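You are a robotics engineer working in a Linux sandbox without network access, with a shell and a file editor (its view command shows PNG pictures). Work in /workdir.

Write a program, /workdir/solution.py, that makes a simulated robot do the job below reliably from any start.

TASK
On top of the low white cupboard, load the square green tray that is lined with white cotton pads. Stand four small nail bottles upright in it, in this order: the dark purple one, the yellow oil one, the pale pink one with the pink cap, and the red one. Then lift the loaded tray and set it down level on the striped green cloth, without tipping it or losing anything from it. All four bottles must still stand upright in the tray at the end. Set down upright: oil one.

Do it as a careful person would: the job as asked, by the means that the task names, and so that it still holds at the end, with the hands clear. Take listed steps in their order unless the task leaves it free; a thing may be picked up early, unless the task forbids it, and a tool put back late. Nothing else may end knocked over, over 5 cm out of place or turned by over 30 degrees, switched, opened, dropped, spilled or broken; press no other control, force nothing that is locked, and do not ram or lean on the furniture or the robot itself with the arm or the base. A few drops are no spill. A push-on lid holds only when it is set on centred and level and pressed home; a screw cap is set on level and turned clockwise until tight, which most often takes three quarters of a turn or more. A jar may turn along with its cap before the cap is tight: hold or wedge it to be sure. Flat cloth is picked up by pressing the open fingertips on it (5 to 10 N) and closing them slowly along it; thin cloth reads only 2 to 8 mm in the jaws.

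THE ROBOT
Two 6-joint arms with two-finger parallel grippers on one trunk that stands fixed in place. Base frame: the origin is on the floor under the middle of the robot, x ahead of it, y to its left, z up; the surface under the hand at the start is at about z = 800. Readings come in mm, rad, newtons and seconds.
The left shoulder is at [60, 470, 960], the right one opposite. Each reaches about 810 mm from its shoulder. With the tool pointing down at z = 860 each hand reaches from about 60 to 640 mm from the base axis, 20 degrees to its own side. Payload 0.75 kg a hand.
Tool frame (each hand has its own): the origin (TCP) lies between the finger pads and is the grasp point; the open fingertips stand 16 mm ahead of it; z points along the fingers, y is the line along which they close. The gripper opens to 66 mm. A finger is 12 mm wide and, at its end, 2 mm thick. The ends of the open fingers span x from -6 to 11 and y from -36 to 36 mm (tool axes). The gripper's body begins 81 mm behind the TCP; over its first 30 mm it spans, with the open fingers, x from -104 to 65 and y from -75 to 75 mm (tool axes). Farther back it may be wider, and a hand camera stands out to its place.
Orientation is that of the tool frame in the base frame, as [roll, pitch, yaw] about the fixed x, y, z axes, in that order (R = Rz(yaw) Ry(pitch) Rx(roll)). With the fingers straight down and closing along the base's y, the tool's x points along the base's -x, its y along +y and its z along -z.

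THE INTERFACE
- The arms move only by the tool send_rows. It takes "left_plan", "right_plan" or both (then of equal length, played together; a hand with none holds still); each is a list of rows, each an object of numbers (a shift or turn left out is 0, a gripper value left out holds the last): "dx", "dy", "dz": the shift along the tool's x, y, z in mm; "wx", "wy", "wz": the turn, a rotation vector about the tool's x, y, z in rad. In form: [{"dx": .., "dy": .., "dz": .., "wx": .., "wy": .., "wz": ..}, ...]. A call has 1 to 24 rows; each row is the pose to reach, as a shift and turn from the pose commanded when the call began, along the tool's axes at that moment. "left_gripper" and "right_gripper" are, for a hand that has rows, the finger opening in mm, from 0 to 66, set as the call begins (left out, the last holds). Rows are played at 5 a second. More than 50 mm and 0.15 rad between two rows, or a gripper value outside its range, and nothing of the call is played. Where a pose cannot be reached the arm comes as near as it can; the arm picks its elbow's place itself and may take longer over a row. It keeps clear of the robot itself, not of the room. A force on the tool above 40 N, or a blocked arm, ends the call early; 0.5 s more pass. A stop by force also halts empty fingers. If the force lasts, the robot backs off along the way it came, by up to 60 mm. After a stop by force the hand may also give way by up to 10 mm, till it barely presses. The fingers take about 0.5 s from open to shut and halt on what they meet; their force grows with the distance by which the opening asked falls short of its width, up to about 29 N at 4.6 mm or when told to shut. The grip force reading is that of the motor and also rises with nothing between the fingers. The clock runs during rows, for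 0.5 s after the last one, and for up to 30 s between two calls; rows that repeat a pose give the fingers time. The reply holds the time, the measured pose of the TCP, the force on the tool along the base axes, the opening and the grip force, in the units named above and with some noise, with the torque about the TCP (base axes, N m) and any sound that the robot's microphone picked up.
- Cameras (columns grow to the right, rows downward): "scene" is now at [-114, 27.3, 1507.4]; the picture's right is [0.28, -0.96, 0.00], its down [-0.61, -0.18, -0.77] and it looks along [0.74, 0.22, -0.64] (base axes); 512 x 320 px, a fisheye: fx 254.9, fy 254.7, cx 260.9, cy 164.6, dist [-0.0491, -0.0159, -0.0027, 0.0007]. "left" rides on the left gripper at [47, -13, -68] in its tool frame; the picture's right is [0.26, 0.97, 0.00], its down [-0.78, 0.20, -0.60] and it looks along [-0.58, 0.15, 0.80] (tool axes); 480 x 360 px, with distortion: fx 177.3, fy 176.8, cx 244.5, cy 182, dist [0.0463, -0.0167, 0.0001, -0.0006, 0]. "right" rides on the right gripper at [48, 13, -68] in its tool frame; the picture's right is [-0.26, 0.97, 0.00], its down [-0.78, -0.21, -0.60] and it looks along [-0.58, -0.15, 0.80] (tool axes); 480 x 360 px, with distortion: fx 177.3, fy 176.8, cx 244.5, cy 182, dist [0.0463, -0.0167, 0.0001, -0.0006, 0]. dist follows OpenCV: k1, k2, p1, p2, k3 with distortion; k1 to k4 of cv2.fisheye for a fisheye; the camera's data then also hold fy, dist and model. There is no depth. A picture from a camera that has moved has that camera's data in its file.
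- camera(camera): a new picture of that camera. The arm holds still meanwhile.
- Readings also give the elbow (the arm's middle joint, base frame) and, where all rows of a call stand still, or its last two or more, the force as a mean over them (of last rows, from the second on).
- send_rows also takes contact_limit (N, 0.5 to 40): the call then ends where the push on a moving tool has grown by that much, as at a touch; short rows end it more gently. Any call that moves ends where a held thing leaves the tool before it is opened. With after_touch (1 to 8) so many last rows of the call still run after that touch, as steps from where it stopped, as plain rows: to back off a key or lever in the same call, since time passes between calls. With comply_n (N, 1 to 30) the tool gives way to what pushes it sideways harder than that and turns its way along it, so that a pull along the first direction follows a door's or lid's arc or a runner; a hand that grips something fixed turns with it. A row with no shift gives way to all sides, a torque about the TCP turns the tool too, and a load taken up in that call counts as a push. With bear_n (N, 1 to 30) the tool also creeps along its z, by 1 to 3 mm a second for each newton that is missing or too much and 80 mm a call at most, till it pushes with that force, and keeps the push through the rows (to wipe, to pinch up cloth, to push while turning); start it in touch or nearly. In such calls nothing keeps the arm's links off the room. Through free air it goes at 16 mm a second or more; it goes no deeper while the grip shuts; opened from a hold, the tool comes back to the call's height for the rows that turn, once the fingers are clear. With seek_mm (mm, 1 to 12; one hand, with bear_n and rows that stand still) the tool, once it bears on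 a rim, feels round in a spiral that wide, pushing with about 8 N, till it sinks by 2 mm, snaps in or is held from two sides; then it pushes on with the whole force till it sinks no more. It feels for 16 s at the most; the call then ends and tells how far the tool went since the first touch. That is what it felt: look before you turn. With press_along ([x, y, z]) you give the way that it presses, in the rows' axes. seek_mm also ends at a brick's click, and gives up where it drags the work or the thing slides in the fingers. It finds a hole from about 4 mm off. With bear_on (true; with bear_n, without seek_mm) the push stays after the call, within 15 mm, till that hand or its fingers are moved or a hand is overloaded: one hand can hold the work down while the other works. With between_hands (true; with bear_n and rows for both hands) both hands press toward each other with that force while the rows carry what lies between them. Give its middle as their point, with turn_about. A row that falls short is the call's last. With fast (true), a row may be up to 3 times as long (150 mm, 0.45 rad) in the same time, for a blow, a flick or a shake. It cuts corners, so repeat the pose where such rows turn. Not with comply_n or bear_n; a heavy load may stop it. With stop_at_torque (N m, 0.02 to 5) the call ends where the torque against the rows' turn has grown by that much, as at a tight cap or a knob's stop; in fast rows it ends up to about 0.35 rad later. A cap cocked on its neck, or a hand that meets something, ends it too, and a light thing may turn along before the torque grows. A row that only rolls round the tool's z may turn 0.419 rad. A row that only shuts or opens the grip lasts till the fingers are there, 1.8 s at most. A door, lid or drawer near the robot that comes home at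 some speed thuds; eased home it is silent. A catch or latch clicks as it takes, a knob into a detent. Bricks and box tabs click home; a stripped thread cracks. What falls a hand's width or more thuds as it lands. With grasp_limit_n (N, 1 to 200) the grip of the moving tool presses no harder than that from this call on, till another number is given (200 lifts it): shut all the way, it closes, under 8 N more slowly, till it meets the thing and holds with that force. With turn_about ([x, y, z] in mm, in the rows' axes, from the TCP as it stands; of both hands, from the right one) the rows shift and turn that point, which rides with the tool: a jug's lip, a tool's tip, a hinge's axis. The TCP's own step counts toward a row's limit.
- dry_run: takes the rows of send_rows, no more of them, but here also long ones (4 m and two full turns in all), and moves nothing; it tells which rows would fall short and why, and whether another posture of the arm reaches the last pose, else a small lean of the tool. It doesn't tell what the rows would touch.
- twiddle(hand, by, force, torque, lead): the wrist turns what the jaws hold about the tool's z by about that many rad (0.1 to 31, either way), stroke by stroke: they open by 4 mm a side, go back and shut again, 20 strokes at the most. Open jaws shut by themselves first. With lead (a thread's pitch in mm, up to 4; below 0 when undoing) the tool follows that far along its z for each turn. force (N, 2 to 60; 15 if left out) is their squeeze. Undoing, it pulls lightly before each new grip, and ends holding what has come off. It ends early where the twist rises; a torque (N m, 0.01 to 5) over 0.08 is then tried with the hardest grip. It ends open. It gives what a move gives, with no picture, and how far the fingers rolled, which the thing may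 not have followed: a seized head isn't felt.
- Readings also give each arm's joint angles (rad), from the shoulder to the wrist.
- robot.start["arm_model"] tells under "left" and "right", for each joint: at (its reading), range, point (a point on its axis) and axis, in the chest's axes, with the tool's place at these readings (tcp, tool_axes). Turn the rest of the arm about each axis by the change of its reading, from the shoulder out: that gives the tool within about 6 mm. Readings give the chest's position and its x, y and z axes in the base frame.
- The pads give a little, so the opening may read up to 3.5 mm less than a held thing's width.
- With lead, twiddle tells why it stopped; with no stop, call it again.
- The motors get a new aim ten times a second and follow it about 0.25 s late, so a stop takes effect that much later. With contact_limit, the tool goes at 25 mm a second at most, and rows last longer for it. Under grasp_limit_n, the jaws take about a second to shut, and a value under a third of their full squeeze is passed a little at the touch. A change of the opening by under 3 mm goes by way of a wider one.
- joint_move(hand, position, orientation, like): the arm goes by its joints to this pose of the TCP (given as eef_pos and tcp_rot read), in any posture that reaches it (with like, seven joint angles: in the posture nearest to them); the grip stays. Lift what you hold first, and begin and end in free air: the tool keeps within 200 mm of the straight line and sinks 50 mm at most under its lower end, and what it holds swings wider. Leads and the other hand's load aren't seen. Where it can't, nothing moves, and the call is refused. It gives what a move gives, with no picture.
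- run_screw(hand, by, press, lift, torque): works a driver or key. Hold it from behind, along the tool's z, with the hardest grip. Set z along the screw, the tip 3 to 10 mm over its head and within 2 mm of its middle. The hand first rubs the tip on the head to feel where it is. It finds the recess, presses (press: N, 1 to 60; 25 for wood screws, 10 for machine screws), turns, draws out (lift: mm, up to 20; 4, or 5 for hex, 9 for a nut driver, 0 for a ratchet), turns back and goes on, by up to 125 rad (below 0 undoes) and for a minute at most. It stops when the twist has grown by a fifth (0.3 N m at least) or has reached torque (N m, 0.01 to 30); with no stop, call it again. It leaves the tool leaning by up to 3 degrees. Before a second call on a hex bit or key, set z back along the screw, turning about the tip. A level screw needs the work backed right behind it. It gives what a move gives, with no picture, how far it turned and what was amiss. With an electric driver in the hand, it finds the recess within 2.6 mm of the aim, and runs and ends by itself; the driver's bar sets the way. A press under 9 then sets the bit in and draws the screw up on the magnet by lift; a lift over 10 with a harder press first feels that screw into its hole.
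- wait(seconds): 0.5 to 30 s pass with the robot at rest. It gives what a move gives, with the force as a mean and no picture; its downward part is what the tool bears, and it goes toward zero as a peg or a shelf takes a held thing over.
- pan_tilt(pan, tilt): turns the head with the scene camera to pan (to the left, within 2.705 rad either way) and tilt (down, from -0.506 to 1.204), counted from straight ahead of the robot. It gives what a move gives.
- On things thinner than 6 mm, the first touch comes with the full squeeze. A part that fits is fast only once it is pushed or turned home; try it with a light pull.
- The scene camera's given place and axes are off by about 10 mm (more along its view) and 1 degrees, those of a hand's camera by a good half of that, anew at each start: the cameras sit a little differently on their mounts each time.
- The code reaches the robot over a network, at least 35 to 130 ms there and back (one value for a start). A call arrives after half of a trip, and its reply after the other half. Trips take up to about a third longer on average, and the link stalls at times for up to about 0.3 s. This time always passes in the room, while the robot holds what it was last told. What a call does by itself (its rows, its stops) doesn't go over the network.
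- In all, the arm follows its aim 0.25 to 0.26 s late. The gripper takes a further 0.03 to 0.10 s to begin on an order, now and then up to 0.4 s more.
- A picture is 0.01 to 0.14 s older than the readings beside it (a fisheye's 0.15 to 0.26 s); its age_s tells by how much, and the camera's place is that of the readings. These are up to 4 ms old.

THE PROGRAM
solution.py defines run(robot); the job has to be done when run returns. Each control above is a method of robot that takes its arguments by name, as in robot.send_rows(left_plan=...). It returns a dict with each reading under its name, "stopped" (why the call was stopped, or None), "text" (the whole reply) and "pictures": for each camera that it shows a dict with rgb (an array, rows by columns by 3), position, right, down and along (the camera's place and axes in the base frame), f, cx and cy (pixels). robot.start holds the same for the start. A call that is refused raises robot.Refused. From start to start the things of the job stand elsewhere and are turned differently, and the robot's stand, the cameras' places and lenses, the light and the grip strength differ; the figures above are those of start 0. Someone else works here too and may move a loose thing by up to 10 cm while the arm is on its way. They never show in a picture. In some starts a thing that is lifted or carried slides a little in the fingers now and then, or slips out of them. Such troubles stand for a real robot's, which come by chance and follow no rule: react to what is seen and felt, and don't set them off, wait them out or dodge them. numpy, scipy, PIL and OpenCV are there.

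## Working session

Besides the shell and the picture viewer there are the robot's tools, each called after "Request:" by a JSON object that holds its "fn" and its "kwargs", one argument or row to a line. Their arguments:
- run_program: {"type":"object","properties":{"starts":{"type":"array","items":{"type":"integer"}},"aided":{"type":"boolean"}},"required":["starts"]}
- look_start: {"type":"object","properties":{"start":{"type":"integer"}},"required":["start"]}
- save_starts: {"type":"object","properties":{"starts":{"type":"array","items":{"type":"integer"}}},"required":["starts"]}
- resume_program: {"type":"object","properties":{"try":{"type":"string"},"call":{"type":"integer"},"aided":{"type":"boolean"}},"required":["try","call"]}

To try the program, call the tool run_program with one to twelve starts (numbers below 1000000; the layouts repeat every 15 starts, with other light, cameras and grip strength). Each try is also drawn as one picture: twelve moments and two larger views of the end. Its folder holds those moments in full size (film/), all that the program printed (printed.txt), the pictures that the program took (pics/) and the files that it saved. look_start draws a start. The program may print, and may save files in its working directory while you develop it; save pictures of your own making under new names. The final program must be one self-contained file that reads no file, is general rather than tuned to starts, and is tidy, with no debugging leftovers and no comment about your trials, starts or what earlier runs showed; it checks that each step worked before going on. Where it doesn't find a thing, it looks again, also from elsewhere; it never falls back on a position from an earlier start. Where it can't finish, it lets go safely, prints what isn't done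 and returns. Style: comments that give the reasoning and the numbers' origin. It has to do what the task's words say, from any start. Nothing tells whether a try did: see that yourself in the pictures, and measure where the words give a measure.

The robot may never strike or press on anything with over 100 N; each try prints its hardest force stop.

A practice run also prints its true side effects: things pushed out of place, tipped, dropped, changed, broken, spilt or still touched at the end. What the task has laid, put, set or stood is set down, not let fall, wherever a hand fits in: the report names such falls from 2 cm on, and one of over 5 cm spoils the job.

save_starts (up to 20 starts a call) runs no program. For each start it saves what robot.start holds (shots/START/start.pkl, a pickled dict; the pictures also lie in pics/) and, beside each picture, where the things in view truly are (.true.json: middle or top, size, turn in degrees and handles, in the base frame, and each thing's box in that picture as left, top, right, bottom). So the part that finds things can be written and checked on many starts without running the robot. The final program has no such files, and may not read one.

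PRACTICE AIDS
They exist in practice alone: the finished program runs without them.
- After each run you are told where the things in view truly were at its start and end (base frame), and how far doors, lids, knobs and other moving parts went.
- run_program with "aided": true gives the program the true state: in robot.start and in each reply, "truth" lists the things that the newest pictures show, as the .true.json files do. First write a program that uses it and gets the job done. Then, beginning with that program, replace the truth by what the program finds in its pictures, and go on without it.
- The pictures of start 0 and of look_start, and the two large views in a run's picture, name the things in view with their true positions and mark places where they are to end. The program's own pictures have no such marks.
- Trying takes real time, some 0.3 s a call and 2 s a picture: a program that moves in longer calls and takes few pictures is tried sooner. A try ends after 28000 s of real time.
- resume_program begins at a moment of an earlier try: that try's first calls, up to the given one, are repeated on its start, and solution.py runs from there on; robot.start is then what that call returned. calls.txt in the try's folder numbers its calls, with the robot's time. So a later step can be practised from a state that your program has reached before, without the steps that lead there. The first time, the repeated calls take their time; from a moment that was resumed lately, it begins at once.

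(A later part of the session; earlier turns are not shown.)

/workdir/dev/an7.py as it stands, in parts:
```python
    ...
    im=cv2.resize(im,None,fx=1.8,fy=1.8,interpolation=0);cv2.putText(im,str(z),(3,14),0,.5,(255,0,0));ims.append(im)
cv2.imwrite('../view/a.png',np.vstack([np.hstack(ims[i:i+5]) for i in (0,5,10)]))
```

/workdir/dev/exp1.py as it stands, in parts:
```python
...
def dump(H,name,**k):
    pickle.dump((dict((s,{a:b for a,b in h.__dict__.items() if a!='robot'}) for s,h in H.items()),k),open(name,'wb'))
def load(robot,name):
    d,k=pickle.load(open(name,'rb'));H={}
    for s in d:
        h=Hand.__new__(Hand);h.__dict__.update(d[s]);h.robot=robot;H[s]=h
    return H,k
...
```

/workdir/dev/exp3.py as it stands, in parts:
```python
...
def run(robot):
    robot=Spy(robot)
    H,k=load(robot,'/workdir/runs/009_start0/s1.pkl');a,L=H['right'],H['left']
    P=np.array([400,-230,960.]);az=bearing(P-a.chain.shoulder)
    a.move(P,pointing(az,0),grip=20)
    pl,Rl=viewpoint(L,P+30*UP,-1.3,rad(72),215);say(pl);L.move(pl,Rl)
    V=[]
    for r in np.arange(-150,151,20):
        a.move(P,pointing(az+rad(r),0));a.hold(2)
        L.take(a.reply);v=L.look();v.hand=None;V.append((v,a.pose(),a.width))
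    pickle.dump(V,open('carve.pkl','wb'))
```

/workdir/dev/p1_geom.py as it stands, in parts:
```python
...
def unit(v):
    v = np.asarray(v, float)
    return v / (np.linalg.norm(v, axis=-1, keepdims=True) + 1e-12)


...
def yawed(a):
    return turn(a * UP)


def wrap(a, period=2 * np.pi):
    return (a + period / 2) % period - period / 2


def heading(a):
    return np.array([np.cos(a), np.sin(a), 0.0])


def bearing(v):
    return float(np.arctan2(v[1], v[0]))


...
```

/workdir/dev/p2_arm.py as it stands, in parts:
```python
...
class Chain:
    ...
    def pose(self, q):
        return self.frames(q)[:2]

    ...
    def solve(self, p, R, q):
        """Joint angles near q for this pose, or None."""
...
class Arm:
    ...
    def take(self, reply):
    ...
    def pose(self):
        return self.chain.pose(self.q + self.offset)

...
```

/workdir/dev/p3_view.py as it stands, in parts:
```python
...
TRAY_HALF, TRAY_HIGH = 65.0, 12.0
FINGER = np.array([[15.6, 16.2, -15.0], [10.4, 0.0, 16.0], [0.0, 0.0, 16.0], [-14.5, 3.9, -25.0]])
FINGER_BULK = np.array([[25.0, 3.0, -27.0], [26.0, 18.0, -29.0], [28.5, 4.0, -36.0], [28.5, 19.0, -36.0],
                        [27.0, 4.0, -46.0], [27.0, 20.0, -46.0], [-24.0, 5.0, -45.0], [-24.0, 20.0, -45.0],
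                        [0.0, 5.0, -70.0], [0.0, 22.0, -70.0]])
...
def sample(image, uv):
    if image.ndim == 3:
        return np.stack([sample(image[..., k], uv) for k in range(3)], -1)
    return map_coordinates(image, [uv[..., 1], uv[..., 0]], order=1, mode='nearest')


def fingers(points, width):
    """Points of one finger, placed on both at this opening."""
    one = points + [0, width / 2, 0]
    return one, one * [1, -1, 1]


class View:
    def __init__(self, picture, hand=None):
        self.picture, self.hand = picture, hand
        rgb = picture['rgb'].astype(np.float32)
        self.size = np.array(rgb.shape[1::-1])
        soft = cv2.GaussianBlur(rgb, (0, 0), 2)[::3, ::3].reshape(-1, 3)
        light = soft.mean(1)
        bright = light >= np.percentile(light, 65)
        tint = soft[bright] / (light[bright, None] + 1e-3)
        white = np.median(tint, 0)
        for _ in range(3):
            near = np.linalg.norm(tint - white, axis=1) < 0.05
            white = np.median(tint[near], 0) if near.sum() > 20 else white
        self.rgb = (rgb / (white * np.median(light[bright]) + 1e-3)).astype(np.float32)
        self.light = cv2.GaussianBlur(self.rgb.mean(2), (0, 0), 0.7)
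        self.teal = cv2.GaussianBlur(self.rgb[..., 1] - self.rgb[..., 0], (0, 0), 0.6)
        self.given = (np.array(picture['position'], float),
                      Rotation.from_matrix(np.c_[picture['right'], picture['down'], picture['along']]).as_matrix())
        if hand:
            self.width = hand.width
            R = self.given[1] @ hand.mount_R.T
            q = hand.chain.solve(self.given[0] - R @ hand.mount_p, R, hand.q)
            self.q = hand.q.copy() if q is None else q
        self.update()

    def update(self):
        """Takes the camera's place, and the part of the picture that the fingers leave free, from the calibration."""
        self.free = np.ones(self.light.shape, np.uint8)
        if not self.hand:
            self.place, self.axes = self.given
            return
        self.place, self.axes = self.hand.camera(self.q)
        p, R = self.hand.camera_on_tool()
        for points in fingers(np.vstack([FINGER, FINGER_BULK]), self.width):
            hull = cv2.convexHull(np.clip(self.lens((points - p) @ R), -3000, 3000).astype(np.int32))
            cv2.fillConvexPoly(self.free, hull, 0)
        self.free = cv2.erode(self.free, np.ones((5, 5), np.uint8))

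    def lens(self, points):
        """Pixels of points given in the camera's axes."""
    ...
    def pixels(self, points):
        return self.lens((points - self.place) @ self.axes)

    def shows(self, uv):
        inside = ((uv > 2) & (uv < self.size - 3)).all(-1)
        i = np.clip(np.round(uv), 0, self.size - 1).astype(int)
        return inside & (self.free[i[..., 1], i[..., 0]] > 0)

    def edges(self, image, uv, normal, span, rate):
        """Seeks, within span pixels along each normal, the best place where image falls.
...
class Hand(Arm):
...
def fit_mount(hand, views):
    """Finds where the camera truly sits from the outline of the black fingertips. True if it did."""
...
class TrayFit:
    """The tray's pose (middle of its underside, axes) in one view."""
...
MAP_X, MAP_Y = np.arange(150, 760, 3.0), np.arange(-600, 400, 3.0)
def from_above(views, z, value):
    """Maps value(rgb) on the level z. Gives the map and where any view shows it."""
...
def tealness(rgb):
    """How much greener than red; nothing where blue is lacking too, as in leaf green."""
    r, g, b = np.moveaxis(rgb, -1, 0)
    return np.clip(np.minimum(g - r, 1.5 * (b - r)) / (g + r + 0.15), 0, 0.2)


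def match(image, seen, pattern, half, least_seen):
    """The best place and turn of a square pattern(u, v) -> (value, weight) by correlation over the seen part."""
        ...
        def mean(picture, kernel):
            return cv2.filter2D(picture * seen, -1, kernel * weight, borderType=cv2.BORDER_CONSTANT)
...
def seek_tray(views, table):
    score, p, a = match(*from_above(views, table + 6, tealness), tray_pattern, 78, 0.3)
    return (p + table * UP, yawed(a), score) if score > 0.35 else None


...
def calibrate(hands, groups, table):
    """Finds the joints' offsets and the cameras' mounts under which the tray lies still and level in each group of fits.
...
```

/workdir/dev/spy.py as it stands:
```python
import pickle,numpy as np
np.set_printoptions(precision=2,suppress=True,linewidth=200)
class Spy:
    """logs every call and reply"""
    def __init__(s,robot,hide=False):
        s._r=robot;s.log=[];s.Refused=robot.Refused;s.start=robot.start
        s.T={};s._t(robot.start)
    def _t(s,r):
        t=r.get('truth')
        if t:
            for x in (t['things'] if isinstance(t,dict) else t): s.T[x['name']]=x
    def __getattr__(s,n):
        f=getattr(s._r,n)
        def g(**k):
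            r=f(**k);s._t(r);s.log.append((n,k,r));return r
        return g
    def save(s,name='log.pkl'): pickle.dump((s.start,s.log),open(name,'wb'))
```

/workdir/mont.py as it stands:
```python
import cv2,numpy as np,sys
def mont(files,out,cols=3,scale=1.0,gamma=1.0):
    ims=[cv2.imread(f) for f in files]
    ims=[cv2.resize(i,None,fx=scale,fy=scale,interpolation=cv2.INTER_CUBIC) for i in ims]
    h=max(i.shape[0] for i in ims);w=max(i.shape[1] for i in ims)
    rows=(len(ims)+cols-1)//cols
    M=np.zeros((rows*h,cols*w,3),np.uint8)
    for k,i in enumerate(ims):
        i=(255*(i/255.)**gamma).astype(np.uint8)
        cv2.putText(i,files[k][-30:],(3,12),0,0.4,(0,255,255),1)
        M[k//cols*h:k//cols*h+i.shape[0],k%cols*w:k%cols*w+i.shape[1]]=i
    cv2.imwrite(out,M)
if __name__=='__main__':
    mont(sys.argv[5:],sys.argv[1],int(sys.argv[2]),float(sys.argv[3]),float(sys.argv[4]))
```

View /workdir/view/a.png

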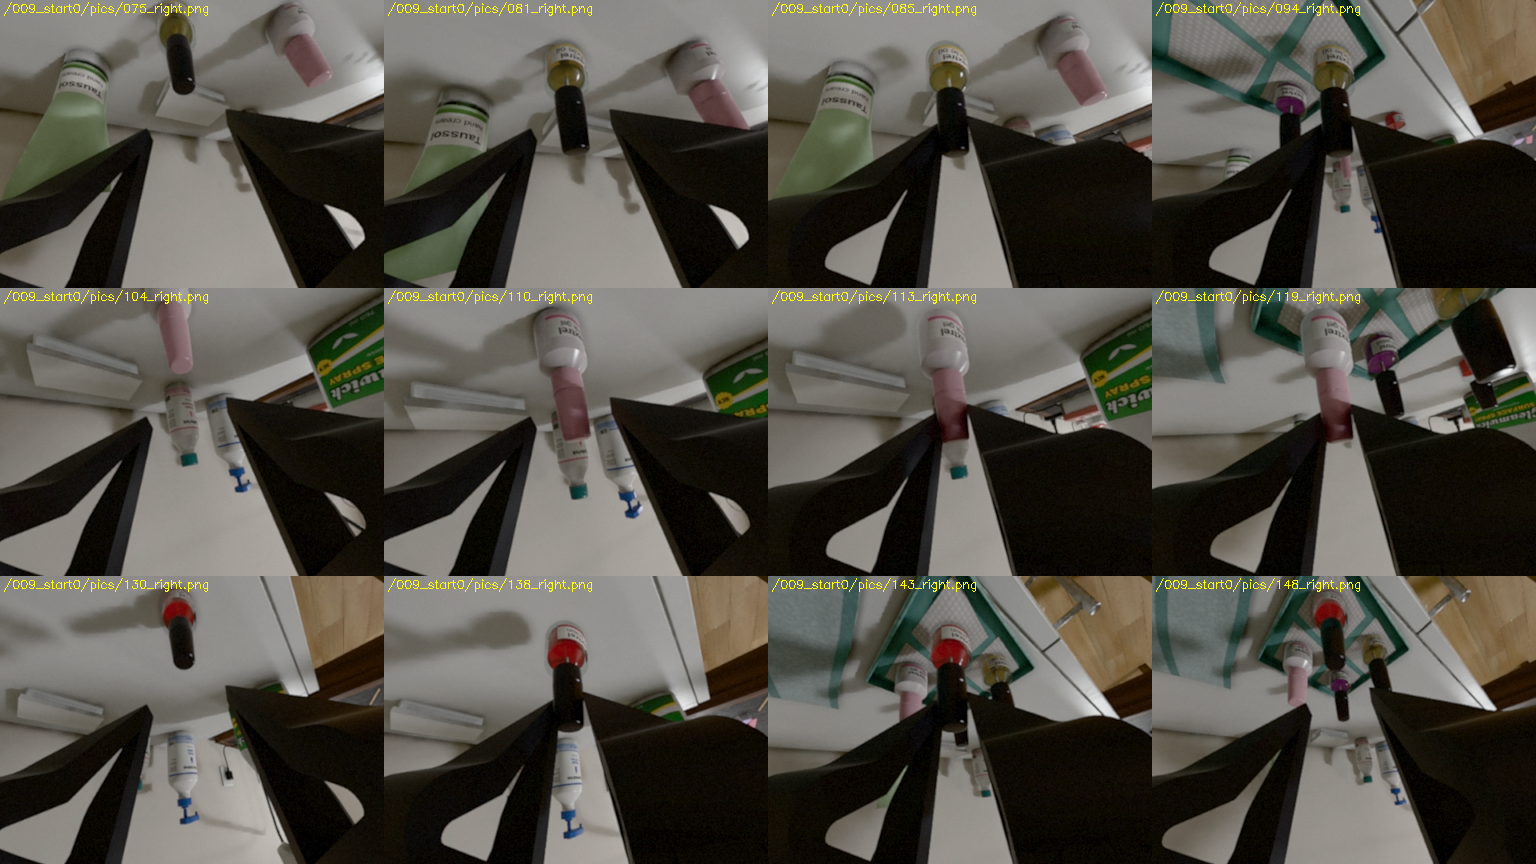

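```bash
cd /workdir; r=($(ls runs/010_start0/pics/*right.png)); l=($(ls runs/010_start0/pics/*left.png)); echo ${#r[@]} ${#l[@]}; python mont.py view/a.png 3 1.0 0.6 ${r[-4]} ${r[-3]} ${r[-1]} ${l[-10]} ${l[-9]} ${l[-1]}
```

```text
5 10
```

View /workdir/view/a.png

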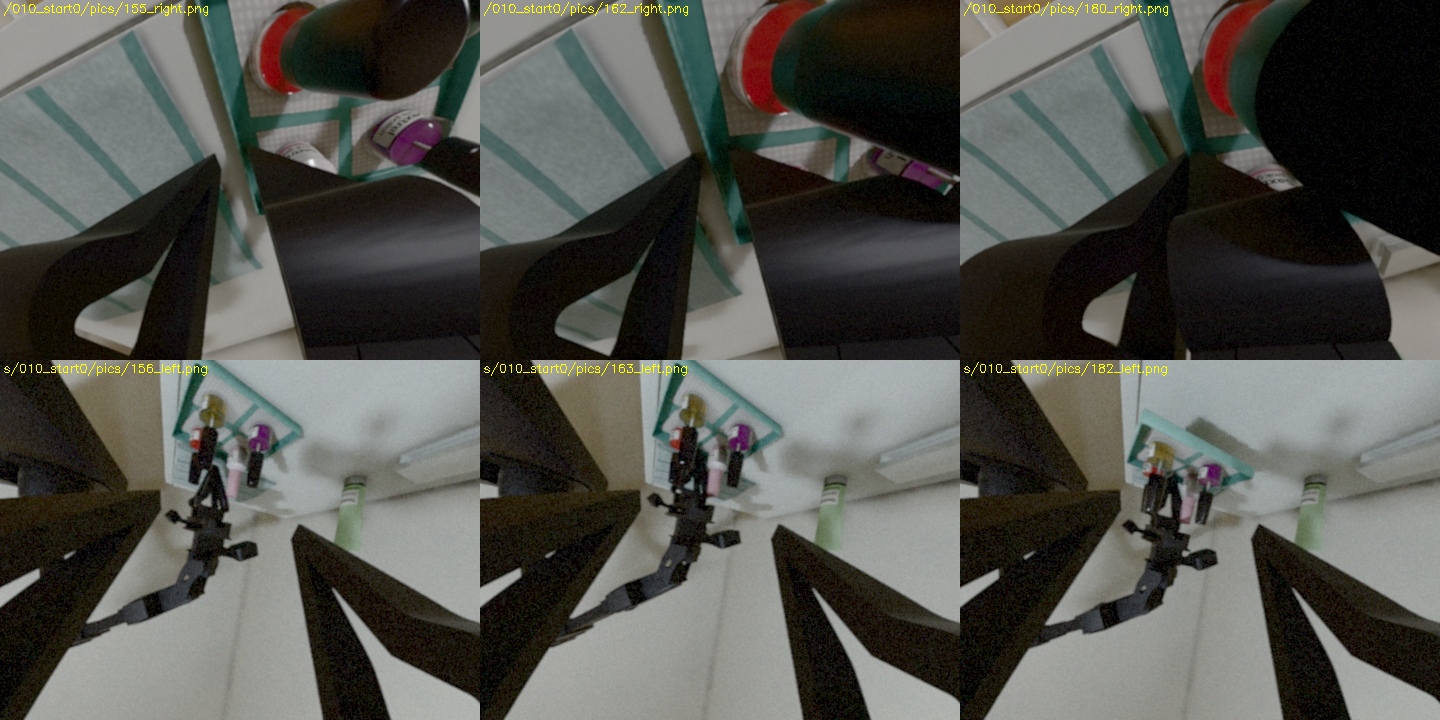

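```bash
cd /workdir/dev; cat > replay.py <<'EOF'
from p3_view import *
from exp1 import load
import pickle
np.set_printoptions(precision=2,suppress=True,linewidth=200)
def views(run,state,hands=None):
    """[(call, View, truth so far, tool pose)]"""
    st,L=pickle.load(open(f'/workdir/runs/{run}/log.pkl','rb'))
    H,k=load(None,f'/workdir/runs/{state}');T={};out=[]
    for h in H.values():
        try:h.take(st)
        except: pass
    for i,(n,a,r) in enumerate(L):
        if 'right_eef_pos' in r:
            for h in H.values():h.take(r)
        t=r.get('truth')
        for x in (t['things'] if isinstance(t,dict) else t or []):T[x['name']]=x
        if n=='camera' and a['camera']!='scene':
            h=H[a['camera']];out.append((i+1,View(r['pictures'][h.side],h),dict(T),h.pose()))
    return out,H,k
def show(v,g=.6): return (np.clip(v.rgb/1.15,0,1)**g*255).astype(np.uint8)[...,::-1].copy()
NAMES=['plum polish bottle','cuticle oil bottle','pink gel bottle','red polish bottle']
EOF
cat > an8.py <<'EOF'
from replay import *
V,H,k=views('009_start0','009_start0/s1.pkl');g=k['g']
ims=[]
for n in NAMES:
    c=[(np.linalg.norm(np.array(T[n]['centre'])+[0,0,39]-(p+R@[5,0,11])),i,v,T) for i,v,T,(p,R) in V if v.hand.side=='right' and n in T and v.width>45]
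    _,i,v,T=min(c,key=lambda t:t[0]);f=np.array(T[n]['centre'])+g;f[2]=k['z']
    s=unit(np.cross(UP,f-v.place))
    # flatten on the plane through the axis
    a,z=np.meshgrid(np.arange(-25,25,.15),np.arange(88,-10,-.15));uv=v.pixels(f+a[...,None]*s+z[...,None]*UP).astype(np.float32)
    im=cv2.remap(show(v),uv[...,0],uv[...,1],cv2.INTER_CUBIC)
    for zz in range(0,90,10):cv2.line(im,(0,int((88-zz)/.15)),(25,int((88-zz)/.15)),(0,255,255));cv2.putText(im,str(zz),(26,int((88-zz)/.15)+4),0,.4,(0,255,255))
    for aa in(-15,-9.5,0,9.5,15):cv2.line(im,(int((25+aa)/.15),0),(int((25+aa)/.15),40),(0,255,255))
    ims.append(im);print(i,v.place-f)
cv2.imwrite('../view/a.png',np.hstack(ims))
EOF
python an8.py
```

```text
41 [-53.67 -21.58 124.87]
65 [-63.77 -40.8  103.91]
89 [-61.07 -53.53  89.22]
110 [-47.28 -51.68 109.51]
```

View /workdir/view/a.png

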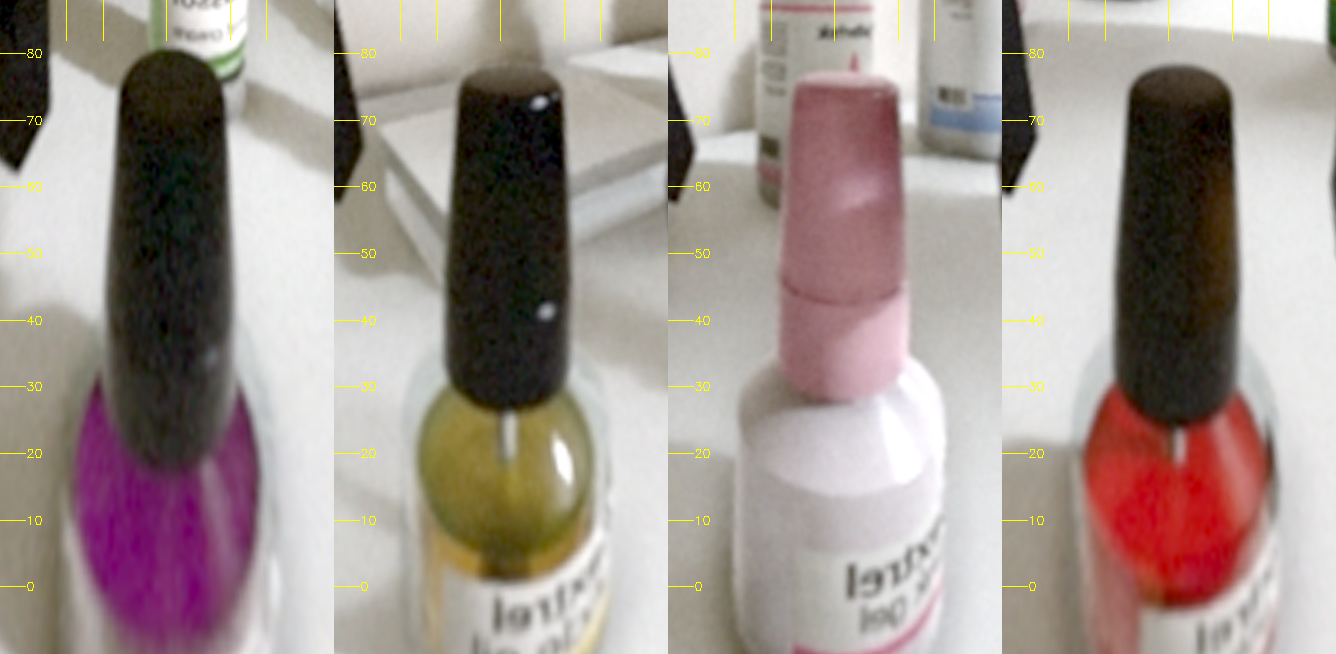

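```bash
cd /workdir/dev; python - <<'EOF'
p='p3_view.py';s=open(p).read()
a=s.index('FINGER_BULK =');b=s.index('SIDES =')
s=s[:a]+'''FINGER_HULL = np.array([[x, y, z] for z, xs, ys in [(16, (0, 10.4), (0, 2)), (-15, (-12, 16.5), (3, 17.5)), (-27, (-18, 18), (4, 22)),
                                                    (-42, (-26, 27), (5, 27)), (-55, (-25, 27), (6, 30)), (-70, (-21, 21), (7, 29))]
                        for x in xs for y in ys], float).reshape(-1, 4, 3)
'''+s[b:]
old=s[s.index("        for points in fingers(np.vstack([FINGER, FINGER_BULK])"):s.index("        self.free = cv2.erode")]
new='''        for finger in fingers(FINGER_HULL, self.width):
            uv = np.clip(self.lens((finger - p) @ R), -3000, 3000).astype(np.int32)
            for k in range(len(uv) - 2):
                cv2.fillConvexPoly(self.free, cv2.convexHull(uv[k:k + 2].reshape(-1, 2)), 0)
'''
s=s.replace(old,new);open(p,'w').write(s)
EOF
cat > mkviews.py <<'EOF'
from p3_view import *
import pickle,base
class Rb:pass
out={}
for s in [1,2,3,4,5,8]:
    st,LOG=pickle.load(open(f'../runs/004_start{s}/log.pkl','rb'));rb=Rb();rb.start=st
    H={h:Hand(rb,h) for h in ('right','left')};g=[];A=[];T={}
    for r in [st]+LOG:
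        for x in r['truth']:T[x['name']]=x
    for h,hand in H.items():
        V=[]
        for w,r in zip([66,44,22,0],[r for r in LOG if r['tag']=='finger' and h in r['pictures']]):
            hand.width=w;V.append(View(r['pictures'][h],hand))
        fit_mount(hand,V[:2]);hand.width=66
        for r in [r for r in LOG if r['tag']=='tray' and h in r['pictures']][:6]:
            v=View(r['pictures'][h],hand);t=seek_tray([v],800);A.append(v)
            f=TrayFit(v,*t[:2],spans=(12,6,3,2.5),spread=(20,20,15,.06,.06,.1))
            if f.good:g.append(f)
    z,tr,rms=calibrate(list(H.values()),[g],800)
    for v in A+V:v.update()
    for h in H.values():h.robot=None
    out[s]=(A,z,tr[0],tr[0][0]-np.r_[T['cotton pad tray']['centre'][:2],800],T,V)
    print(s,len(g),len(A),z,rms)
pickle.dump(out,open('views.pkl','wb'))
EOF
python mkviews.py; cat > an9.py <<'EOF'
from replay import *
D=pickle.load(open('views.pkl','rb'));ims=[]
for s,(A,z,tr,g,T,V) in D.items():
    row=[]
    for n in NAMES:
        f=np.array(T[n]['centre'])+g;f[2]=z;C=[];Bd=[]
        for v in A:
            uv=v.pixels(f+55*UP);to=unit((v.place-f)*[1,1,0])
            if v.shows(uv) and v.shows(v.pixels(f)):
                C.append(sample(v.rgb,v.pixels(f+np.array([[50],[55],[60.]])*UP)).mean(0));Bd.append(sample(v.rgb,v.pixels(f+np.array([[22],[24],[26.]])*UP+9*to)).mean(0))
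        row.append(f'{len(C)} {np.median(C,0)} {np.median(Bd,0)}')
    print(s,' | '.join(row))
for v in D[2][5]+D[8][0][6:10]:
    im=show(v);cv2.drawContours(im,cv2.findContours(v.free,cv2.RETR_LIST,cv2.CHAIN_APPROX_NONE)[0],-1,(0,0,255),1);ims.append(im)
cv2.imwrite('../view/a.png',cv2.resize(np.vstack([np.hstack(ims[i:i+4]) for i in (0,4)]),None,fx=.75,fy=.75,interpolation=cv2.INTER_AREA))
EOF
python an9.py
```

```text
1 12 12 802.5287700524608 0.48596141135612037
2 12 12 798.6856975490597 0.5148635137071619
3 12 12 800.0005889024782 0.4795375965342076
4 12 12 797.1376908356694 0.4188496059426516
5 12 12 800.8973124566678 0.6702881235355825
8 12 12 800.1506623828338 0.42136733255078557
1 9 [0.03 0.02 0.01] [0.32 0.06 0.26] | 11 [0.04 0.03 0.01] [0.41 0.36 0.11] | 9 [0.85 0.62 0.66] [0.73 0.7  0.71] | 5 [0.07 0.04 0.02] [0.74 0.07 0.05]
2 9 [0.03 0.05 0.06] [0.31 0.08 0.27] | 9 [0.03 0.04 0.07] [0.41 0.35 0.14] | 9 [0.82 0.63 0.7 ] [0.83 0.81 0.84] | 6 [0.02 0.03 0.04] [0.7  0.05 0.07]
3 9 [0.04 0.03 0.04] [0.32 0.1  0.27] | 8 [0.04 0.04 0.04] [0.43 0.36 0.17] | 9 [0.95 0.76 0.82] [0.86 0.83 0.86] | 4 [0.08 0.06 0.06] [0.74 0.08 0.09]
4 8 [0.08 0.06 0.03] [0.35 0.11 0.25] | 11 [0.09 0.06 0.02] [0.37 0.31 0.08] | 8 [0.79 0.59 0.6 ] [0.92 0.87 0.89] | 2 [0.09 0.07 0.02] [0.7  0.08 0.04]
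5 10 [0.07 0.06 0.02] [0.32 0.05 0.22] | 10 [0.07 0.06 0.01] [0.38 0.32 0.06] | 7 [0.66 0.43 0.41] [0.74 0.68 0.65] | 7 [0.07 0.07 0.01] [0.73 0.09 0.03]
8 8 [0.09 0.09 0.03] [0.34 0.09 0.24] | 10 [0.09 0.07 0.02] [0.46 0.4  0.16] | 10 [0.84 0.63 0.65] [0.86 0.81 0.83] | 5 [0.1  0.08 0.02] [0.75 0.11 0.04]
```

View /workdir/view/a.png

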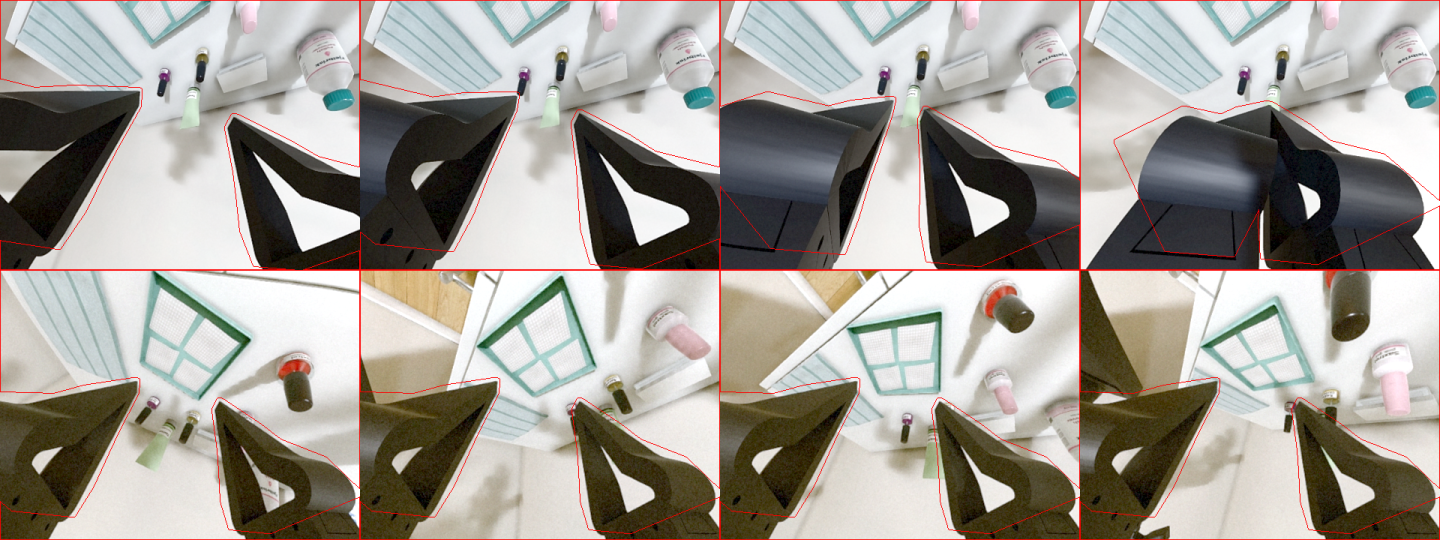

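```bash
cd /workdir/dev; python - <<'EOF'
p='p3_view.py';s=open(p).read()
s=s.replace("for k in range(len(uv) - 2):","for k in range(len(uv) - 1):")
s=s.replace("""        self.given = (np""","""        r, g, b = np.moveaxis(cv2.GaussianBlur(self.rgb, (0, 0), 0.6), -1, 0)
        self.black = np.clip(1 - np.maximum(r, g) / 0.7, 0, 1)
        self.pink = np.clip(np.minimum(r - g, 0.12 + 2 * (b - g)) / (r + g + 0.2), 0, 0.2) / 0.16 * np.clip(4 * g / (r + 0.01) - 1, 0, 1)
        self.given = (np""")
open(p,'w').write(s)
EOF
cat > p4_find.py <<'EOF'
from p3_view import *
#--
BODY_RADIUS, BODY_HIGH, CAP_RADIUS, CAP_TOP = 15.0, 33.0, 9.5, 75.0
CAP_PROFILE = [35.5, 47.0, 73.3, CAP_TOP], [9.3, 9.35, 7.7, 6.8]
LIQUID_HUE = {'purple': 0.65, 'oil': -1.3, 'red': 0.0}
STANDING = (15, 15, 1.5, 0.01, 0.01)


def across(axis):
    """Two unit vectors square to axis and to each other; the first is level."""
    first = unit(np.cross(UP, axis)) if abs(axis[2]) < 0.7 else unit(np.cross([0, 1.0, 0], axis))
    return first, np.cross(axis, first)


class Bottle:
    def __init__(self, kind, foot, axis=UP):
        self.kind, self.foot, self.axis = kind, np.asarray(foot, float), unit(axis)

    def at(self, height):
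        return self.foot + np.multiply.outer(height, self.axis)

    def tilt(self):
        return float(np.arccos(np.clip(self.axis[2], -1, 1)))

    def varied(self, x):
        """Shifted by x[:3] and tilted by x[3:] about the middle of the cap."""
        axis = unit(self.axis + x[3:] @ across(self.axis))
        return Bottle(self.kind, self.at(55.0) + x[:3] - 55 * axis, axis)

    def distance(self, points):
        """From each point to the bottle, taken as two cylinders; below 0 inside."""
        d = points - self.foot
        h = d @ self.axis
        r = np.sqrt(np.maximum((d * d).sum(-1) - h * h, 0))

        def cylinder(radius, high):
            a, b = r - radius, np.maximum(h - high, -h)
            return np.hypot(np.maximum(a, 0), np.maximum(b, 0)) + np.minimum(np.maximum(a, b), 0)
        return np.minimum(cylinder(BODY_RADIUS, BODY_HIGH), cylinder(CAP_RADIUS, CAP_TOP))

    def outline(self, eye):
        """Points on the cap's outline as seen from eye, and the outward direction at each."""
        side = unit(np.cross(self.axis, eye - self.foot))
        near, high = np.cross(side, self.axis), (eye - self.foot) @ self.axis
        h = np.linspace(38, 71, 9)
        r = np.interp(h, *CAP_PROFILE)[:, None]
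        points, outward = [self.at(h) + r * side, self.at(h) - r * side], [np.tile(side, (9, 1)), np.tile(-side, (9, 1))]
        a = np.linspace(-0.8, 0.8, 5)[:, None]
        for end, sign in ((0, -1), (-1, 1)):
            h, r = CAP_PROFILE[0][end], CAP_PROFILE[1][end]
            ring = np.sin(a) * side + np.cos(a) * near * (-sign if high > h else sign)
            points.append(self.at(h) + r * ring)
            sight = unit(points[-1] - eye)
            out = np.cross(np.cross(self.axis, ring), sight)
            outward.append(unit(out * np.sign(out @ self.axis)[:, None] * sign))
        return np.vstack(points), np.vstack(outward)

    def hue(self, views):
        """The liquid's colour as an angle (red less green, blue less green), and its strength."""
        total, n = np.zeros(3), 0
        for view in views:
            side = unit(np.cross(self.axis, view.place - self.foot))
            near = np.cross(side, self.axis)
            ring = np.array([11 * (np.cos(a) * near + np.sin(a) * side) for a in (-1.1, -0.55, 0, 0.55, 1.1)])
            uv = view.pixels(self.at(np.array([21.0, 24.0, 27.0]))[:, None] + ring).reshape(-1, 2)
            uv = uv[view.shows(uv)]
            total, n = total + sample(view.rgb, uv).sum(0), n + len(uv)
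        r, g, b = total / max(n, 1)
        return np.arctan2(b - g, r - g), np.hypot(b - g, r - g) / (r + g + b + 0.1)


def cap_image(view, kind):
    return view.pink if kind == 'pink' else view.black


def fit_cap(views, guess, spread=STANDING, reach=(5.0, 2.5, 1.5)):
    """Fits the cap's outline; reach is how far (mm) each round seeks its edges.
    Gives the bottle and the views that agree with it."""
    x, spread, bottle = np.zeros(5), np.array(spread, float), guess
    for mm in reach:
        found = []
        for view in views:
            points, outward = bottle.outline(view.place)
            uv = view.pixels(points)
            step = view.pixels(points + outward) - uv
            scale, shown = np.median(np.linalg.norm(step, axis=1)), view.shows(uv)
            if shown.sum() < 10:
                continue
            uv, score = view.edges(cap_image(view, guess.kind), uv, unit(step), max(mm * scale, 1.5),
                                   lambda a, fall, b: fall * (a > 0.4) * (a - b > 0.15))
            found.append((view, shown & (score > 0.04), uv, unit(step), shown.sum()))
        if sum(f[1].sum() for f in found) < 8:
            return guess, []

        def misses(x):
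            b = guess.varied(x)
            return [((v.pixels(b.outline(v.place)[0]) - uv) * n).sum(1)[ok] for v, ok, uv, n, _ in found]
        x = robust_fit(lambda x: np.concatenate(misses(x)), x, spread, max(mm / 3, 0.5))
        bottle = guess.varied(x)
    agree = []
    for (view, ok, _, _, shown), miss in zip(found, misses(x)):
        close = np.zeros(len(ok), bool)
        close[ok] = np.abs(miss) < 1.3
        if close.sum() >= 0.55 * shown and min(close[:9].sum(), close[9:18].sum(), close[18:].sum()) >= 2:
            agree.append(view)
    return bottle, agree


def robust_fit(misses, x, spread, scale):
    """Least squares with Cauchy's loss on misses(x) (pixels), which lets wrong edges go, and x held near 0 by spread."""
    for _ in range(8):
        r = misses(x)
        J = np.stack([(misses(x + 1e-3 * d) - r) / 1e-3 for d in np.diag(spread)], 1)
        w = 1 / (1 + (r / scale) ** 2)
        step = np.linalg.solve(J.T @ (J * w[:, None]) + np.eye(len(x)), -J.T @ (w * r) - x / spread)
        x = x + step * spread
        if np.abs(J @ step).max() < 0.02:
            break
    return x


def cap_scores(views, kind, feet, axis):
    """For each of feet: how much the views show a cap there, and none beside or over it."""
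    total, count = 0, 0
    for view in views:
        middle = feet + 55 * axis
        side = unit(np.cross(axis, view.place - middle))
        image = cap_image(view, kind)

        def at(offset):
            uv = view.pixels(middle + offset).astype(np.float32)
            return cv2.remap(image, uv[..., 0], uv[..., 1], cv2.INTER_LINEAR), view.shows(uv)
        inside, shown = zip(*[at(o) for o in (-13 * axis, 14 * axis, 4 * side, -4 * side)])
        outside = [value * seen for value, seen in (at(o) for o in (15 * side, -15 * side, 33 * axis))]
        shown = np.all(shown, 0) * 250 / np.maximum(np.linalg.norm(middle - view.place, axis=-1), 250)
        total = total + shown * np.clip(np.min(inside, 0) - np.mean(outside, 0), 0, 1)
        count = count + shown
    return (total / (count + 0.5)).astype(np.float32)


def right_colour(bottle, views):
    hue, strength = bottle.hue(views)
    if bottle.kind == 'pink':
        return strength < 0.1
    return strength > 0.04 and min(LIQUID_HUE, key=lambda k: abs(wrap(hue - LIQUID_HUE[k]))) == bottle.kind \
        and abs(wrap(hue - LIQUID_HUE[bottle.kind])) < 0.7


def seek_bottle(views, kind, table, near=None, radius=40, lying=False, least=1):
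    """Finds a bottle anywhere, or within radius of a place, that at least so many views agree on; else None."""
    if near is None:
        xs, ys = MAP_X, MAP_Y
    else:
        xs, ys = (c + np.arange(-radius, radius + 1, 3.0) for c in near[:2])
    feet = np.stack(np.meshgrid(xs, ys, [table + lying * BODY_RADIUS], indexing='ij'), -1)[:, :, 0]
    guesses = []
    for axis in [heading(a) for a in np.radians(np.arange(0, 360, 15))] if lying else [UP]:
        score = cap_scores(views, kind, feet, axis)
        peaks = (score == cv2.dilate(score, np.ones((7, 7), np.uint8))) & (score > 0.15)
        guesses += [(s, Bottle(kind, foot, axis)) for s, foot in zip(score[peaks], feet[peaks])]
    guesses = [g for _, g in sorted(guesses, key=lambda g: -g[0])[:60] if right_colour(g, views)]
    for guess in guesses[:6]:
        bottle, agree = fit_cap(views, guess, (15, 15, 3, 0.2, 0.05) if lying else STANDING)
        if len(agree) >= least and right_colour(bottle, agree):
            return bottle
    return None


CLOTH_HALF = 100.0


def cloth_pattern(u, v):
    far = np.maximum(u, v)
    return far < CLOTH_HALF, (far > CLOTH_HALF - 45) & (far < CLOTH_HALF + 15)


def seek_cloth(views, table, tray):
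    image, seen = from_above(views, table + 3, lambda rgb: np.minimum(tealness(rgb), 0.05) * 4)
    grid = np.stack(np.meshgrid(MAP_X, MAP_Y, [0], indexing='ij'), -1)[:, :, 0]
    seen *= np.abs((grid - tray[0]) @ tray[1])[..., :2].max(-1) > TRAY_HALF + 6
    score, p, a = match(image, seen, cloth_pattern, CLOTH_HALF + 15, 0.4)
    return (p + table * UP, yawed(a), score) if score > 0.5 else None
EOF
cat > an10.py <<'EOF'
from replay import *
from p4_find import *
import time
D=pickle.load(open('views.pkl','rb'))
for s,(A,z,tr,g,T,V) in D.items():
    t0=time.time();row=[]
    for n,k in zip(NAMES,['purple','oil','pink','red']):
        f=np.array(T[n]['centre'])+g;f[2]=z
        for vs in (A,A[:6]):
            b=seek_bottle(vs,k,z,least=2)
            row.append(k[:2]+(' None' if b is None else f' {np.round(b.foot-f,1)} {len(fit_cap(vs,b)[1])}'))
        e=[]
        for v in A:
            b=seek_bottle([v],k,z)
            e.append('-' if b is None else str(min(9,int(np.linalg.norm(b.foot-f)/3))))
        row.append(''.join(e)+'\n')
    c=seek_cloth(A,z,tr)
    print(s,*row,c[0]-g-T['small terry cloth']['centre'],np.degrees(bearing(c[1][:,0])),c[2],round(time.time()-t0,1))
EOF
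python mkviews.py >/dev/null; python an10.py
```

```text
1 pu [ 0.2 -3.5 -0.3] 7 pu None 1------1---0
 oi [ 2.1 -2.1 -0.7] 11 oi [ 5.3 -0.9 -1.4] 6 11111109-005
 pi [ 2.5 -0.5 -0.7] 7 pi [ 5.8  4.2 -0.7] 4 2--111-00-00
 re [ 2.1  1.2 -1.4] 3 re [ 2.4  3.1 -0.1] 2 -1---1---09-
 [-3.96 -2.22 -3.  ] 0.0 0.83428466 10.5
2 pu [ 0.5 -2.7 -0.3] 9 pu [ 1.5 -2.3 -1.5] 3 00--0--00101
 oi [ 1.9 -1.8 -0.4] 9 oi [ 2.8 -1.2 -1. ] 5 0-10010--0--
 pi [ 1.9 -0.4  0.1] 9 pi [2.7 0.6 0.5] 4 -101-10-0000
 re [1.1 0.6 0.8] 5 re [ 1.9  3.3 -0.8] 4 10-11----0-0
 [ 0.79  1.46 -3.  ] 0.0 0.865061 10.5
3 pu [-1.4 -5.8 -0.6] 10 pu [-2.4 -5.9 -0.7] 5 22--2-212-2-
 oi [ 2.1 -5.1  0.4] 7 oi [ 1.9 -5.3 -0.1] 5 111-21---2--
 pi [ 5.7 -1.5  0.8] 9 pi [ 5.  -2.8  0.8] 5 112-22-21-12
 re [4.1 1.1 0.9] 2 re None 1------1---1
 [-8.66  3.18 -3.  ] 85.0 0.8823306 10.9
4 pu [ 0.5 -0.2  0.7] 6 pu [ 0.5 -0.1  0.7] 3 --1-01--00-1
 oi [1.3 0.7 0.3] 10 oi [0.8 0.3 0.3] 5 000000-0-00-
 pi [ 1.8  2.1 -0.5] 7 pi [1.5 0.7 0.6] 3 11-0--0-0--0
 re [-0.4  0.8 -1. ] 4 re [-0.4  0.9 -1.1] 2 --0-0-0----0
 [ 2.28  2.62 -3.  ] 0.0 0.82412255 11.1
5 pu [-0.4 -0.2  0.2] 6 pu [ 2.7  0.  -1. ] 3 ------0-00--
 oi [ 0.  -0.3  0.5] 10 oi [ 1.4  0.9 -0.3] 4 00-1-4000500
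 pi None pi None ------------
 re [-0.2 -0.2  0.8] 3 re [-0.6  2.5 -1.2] 4 -00-10-00---
 [-0.9   0.41 -3.  ] 0.0 0.8865346 11.4
8 pu [ 0.5 -1.5  0.3] 6 pu [ 0.5 -1.5 -1.2] 3 ---0-0--1--1
 oi [ 2.2 -1.  -1.1] 11 oi [ 2.3 -0.9 -1.7] 6 00000000--00
 pi [ 2.1  0.6 -0.6] 2 pi None --------000-
 re [ 0.1  1.2 -1.2] 3 re [ 2.3  1.1 -0.8] 2 2--0--0-09-0
 [-0.06  0.71 -3.  ] 0.0 0.83775324 11.6
```

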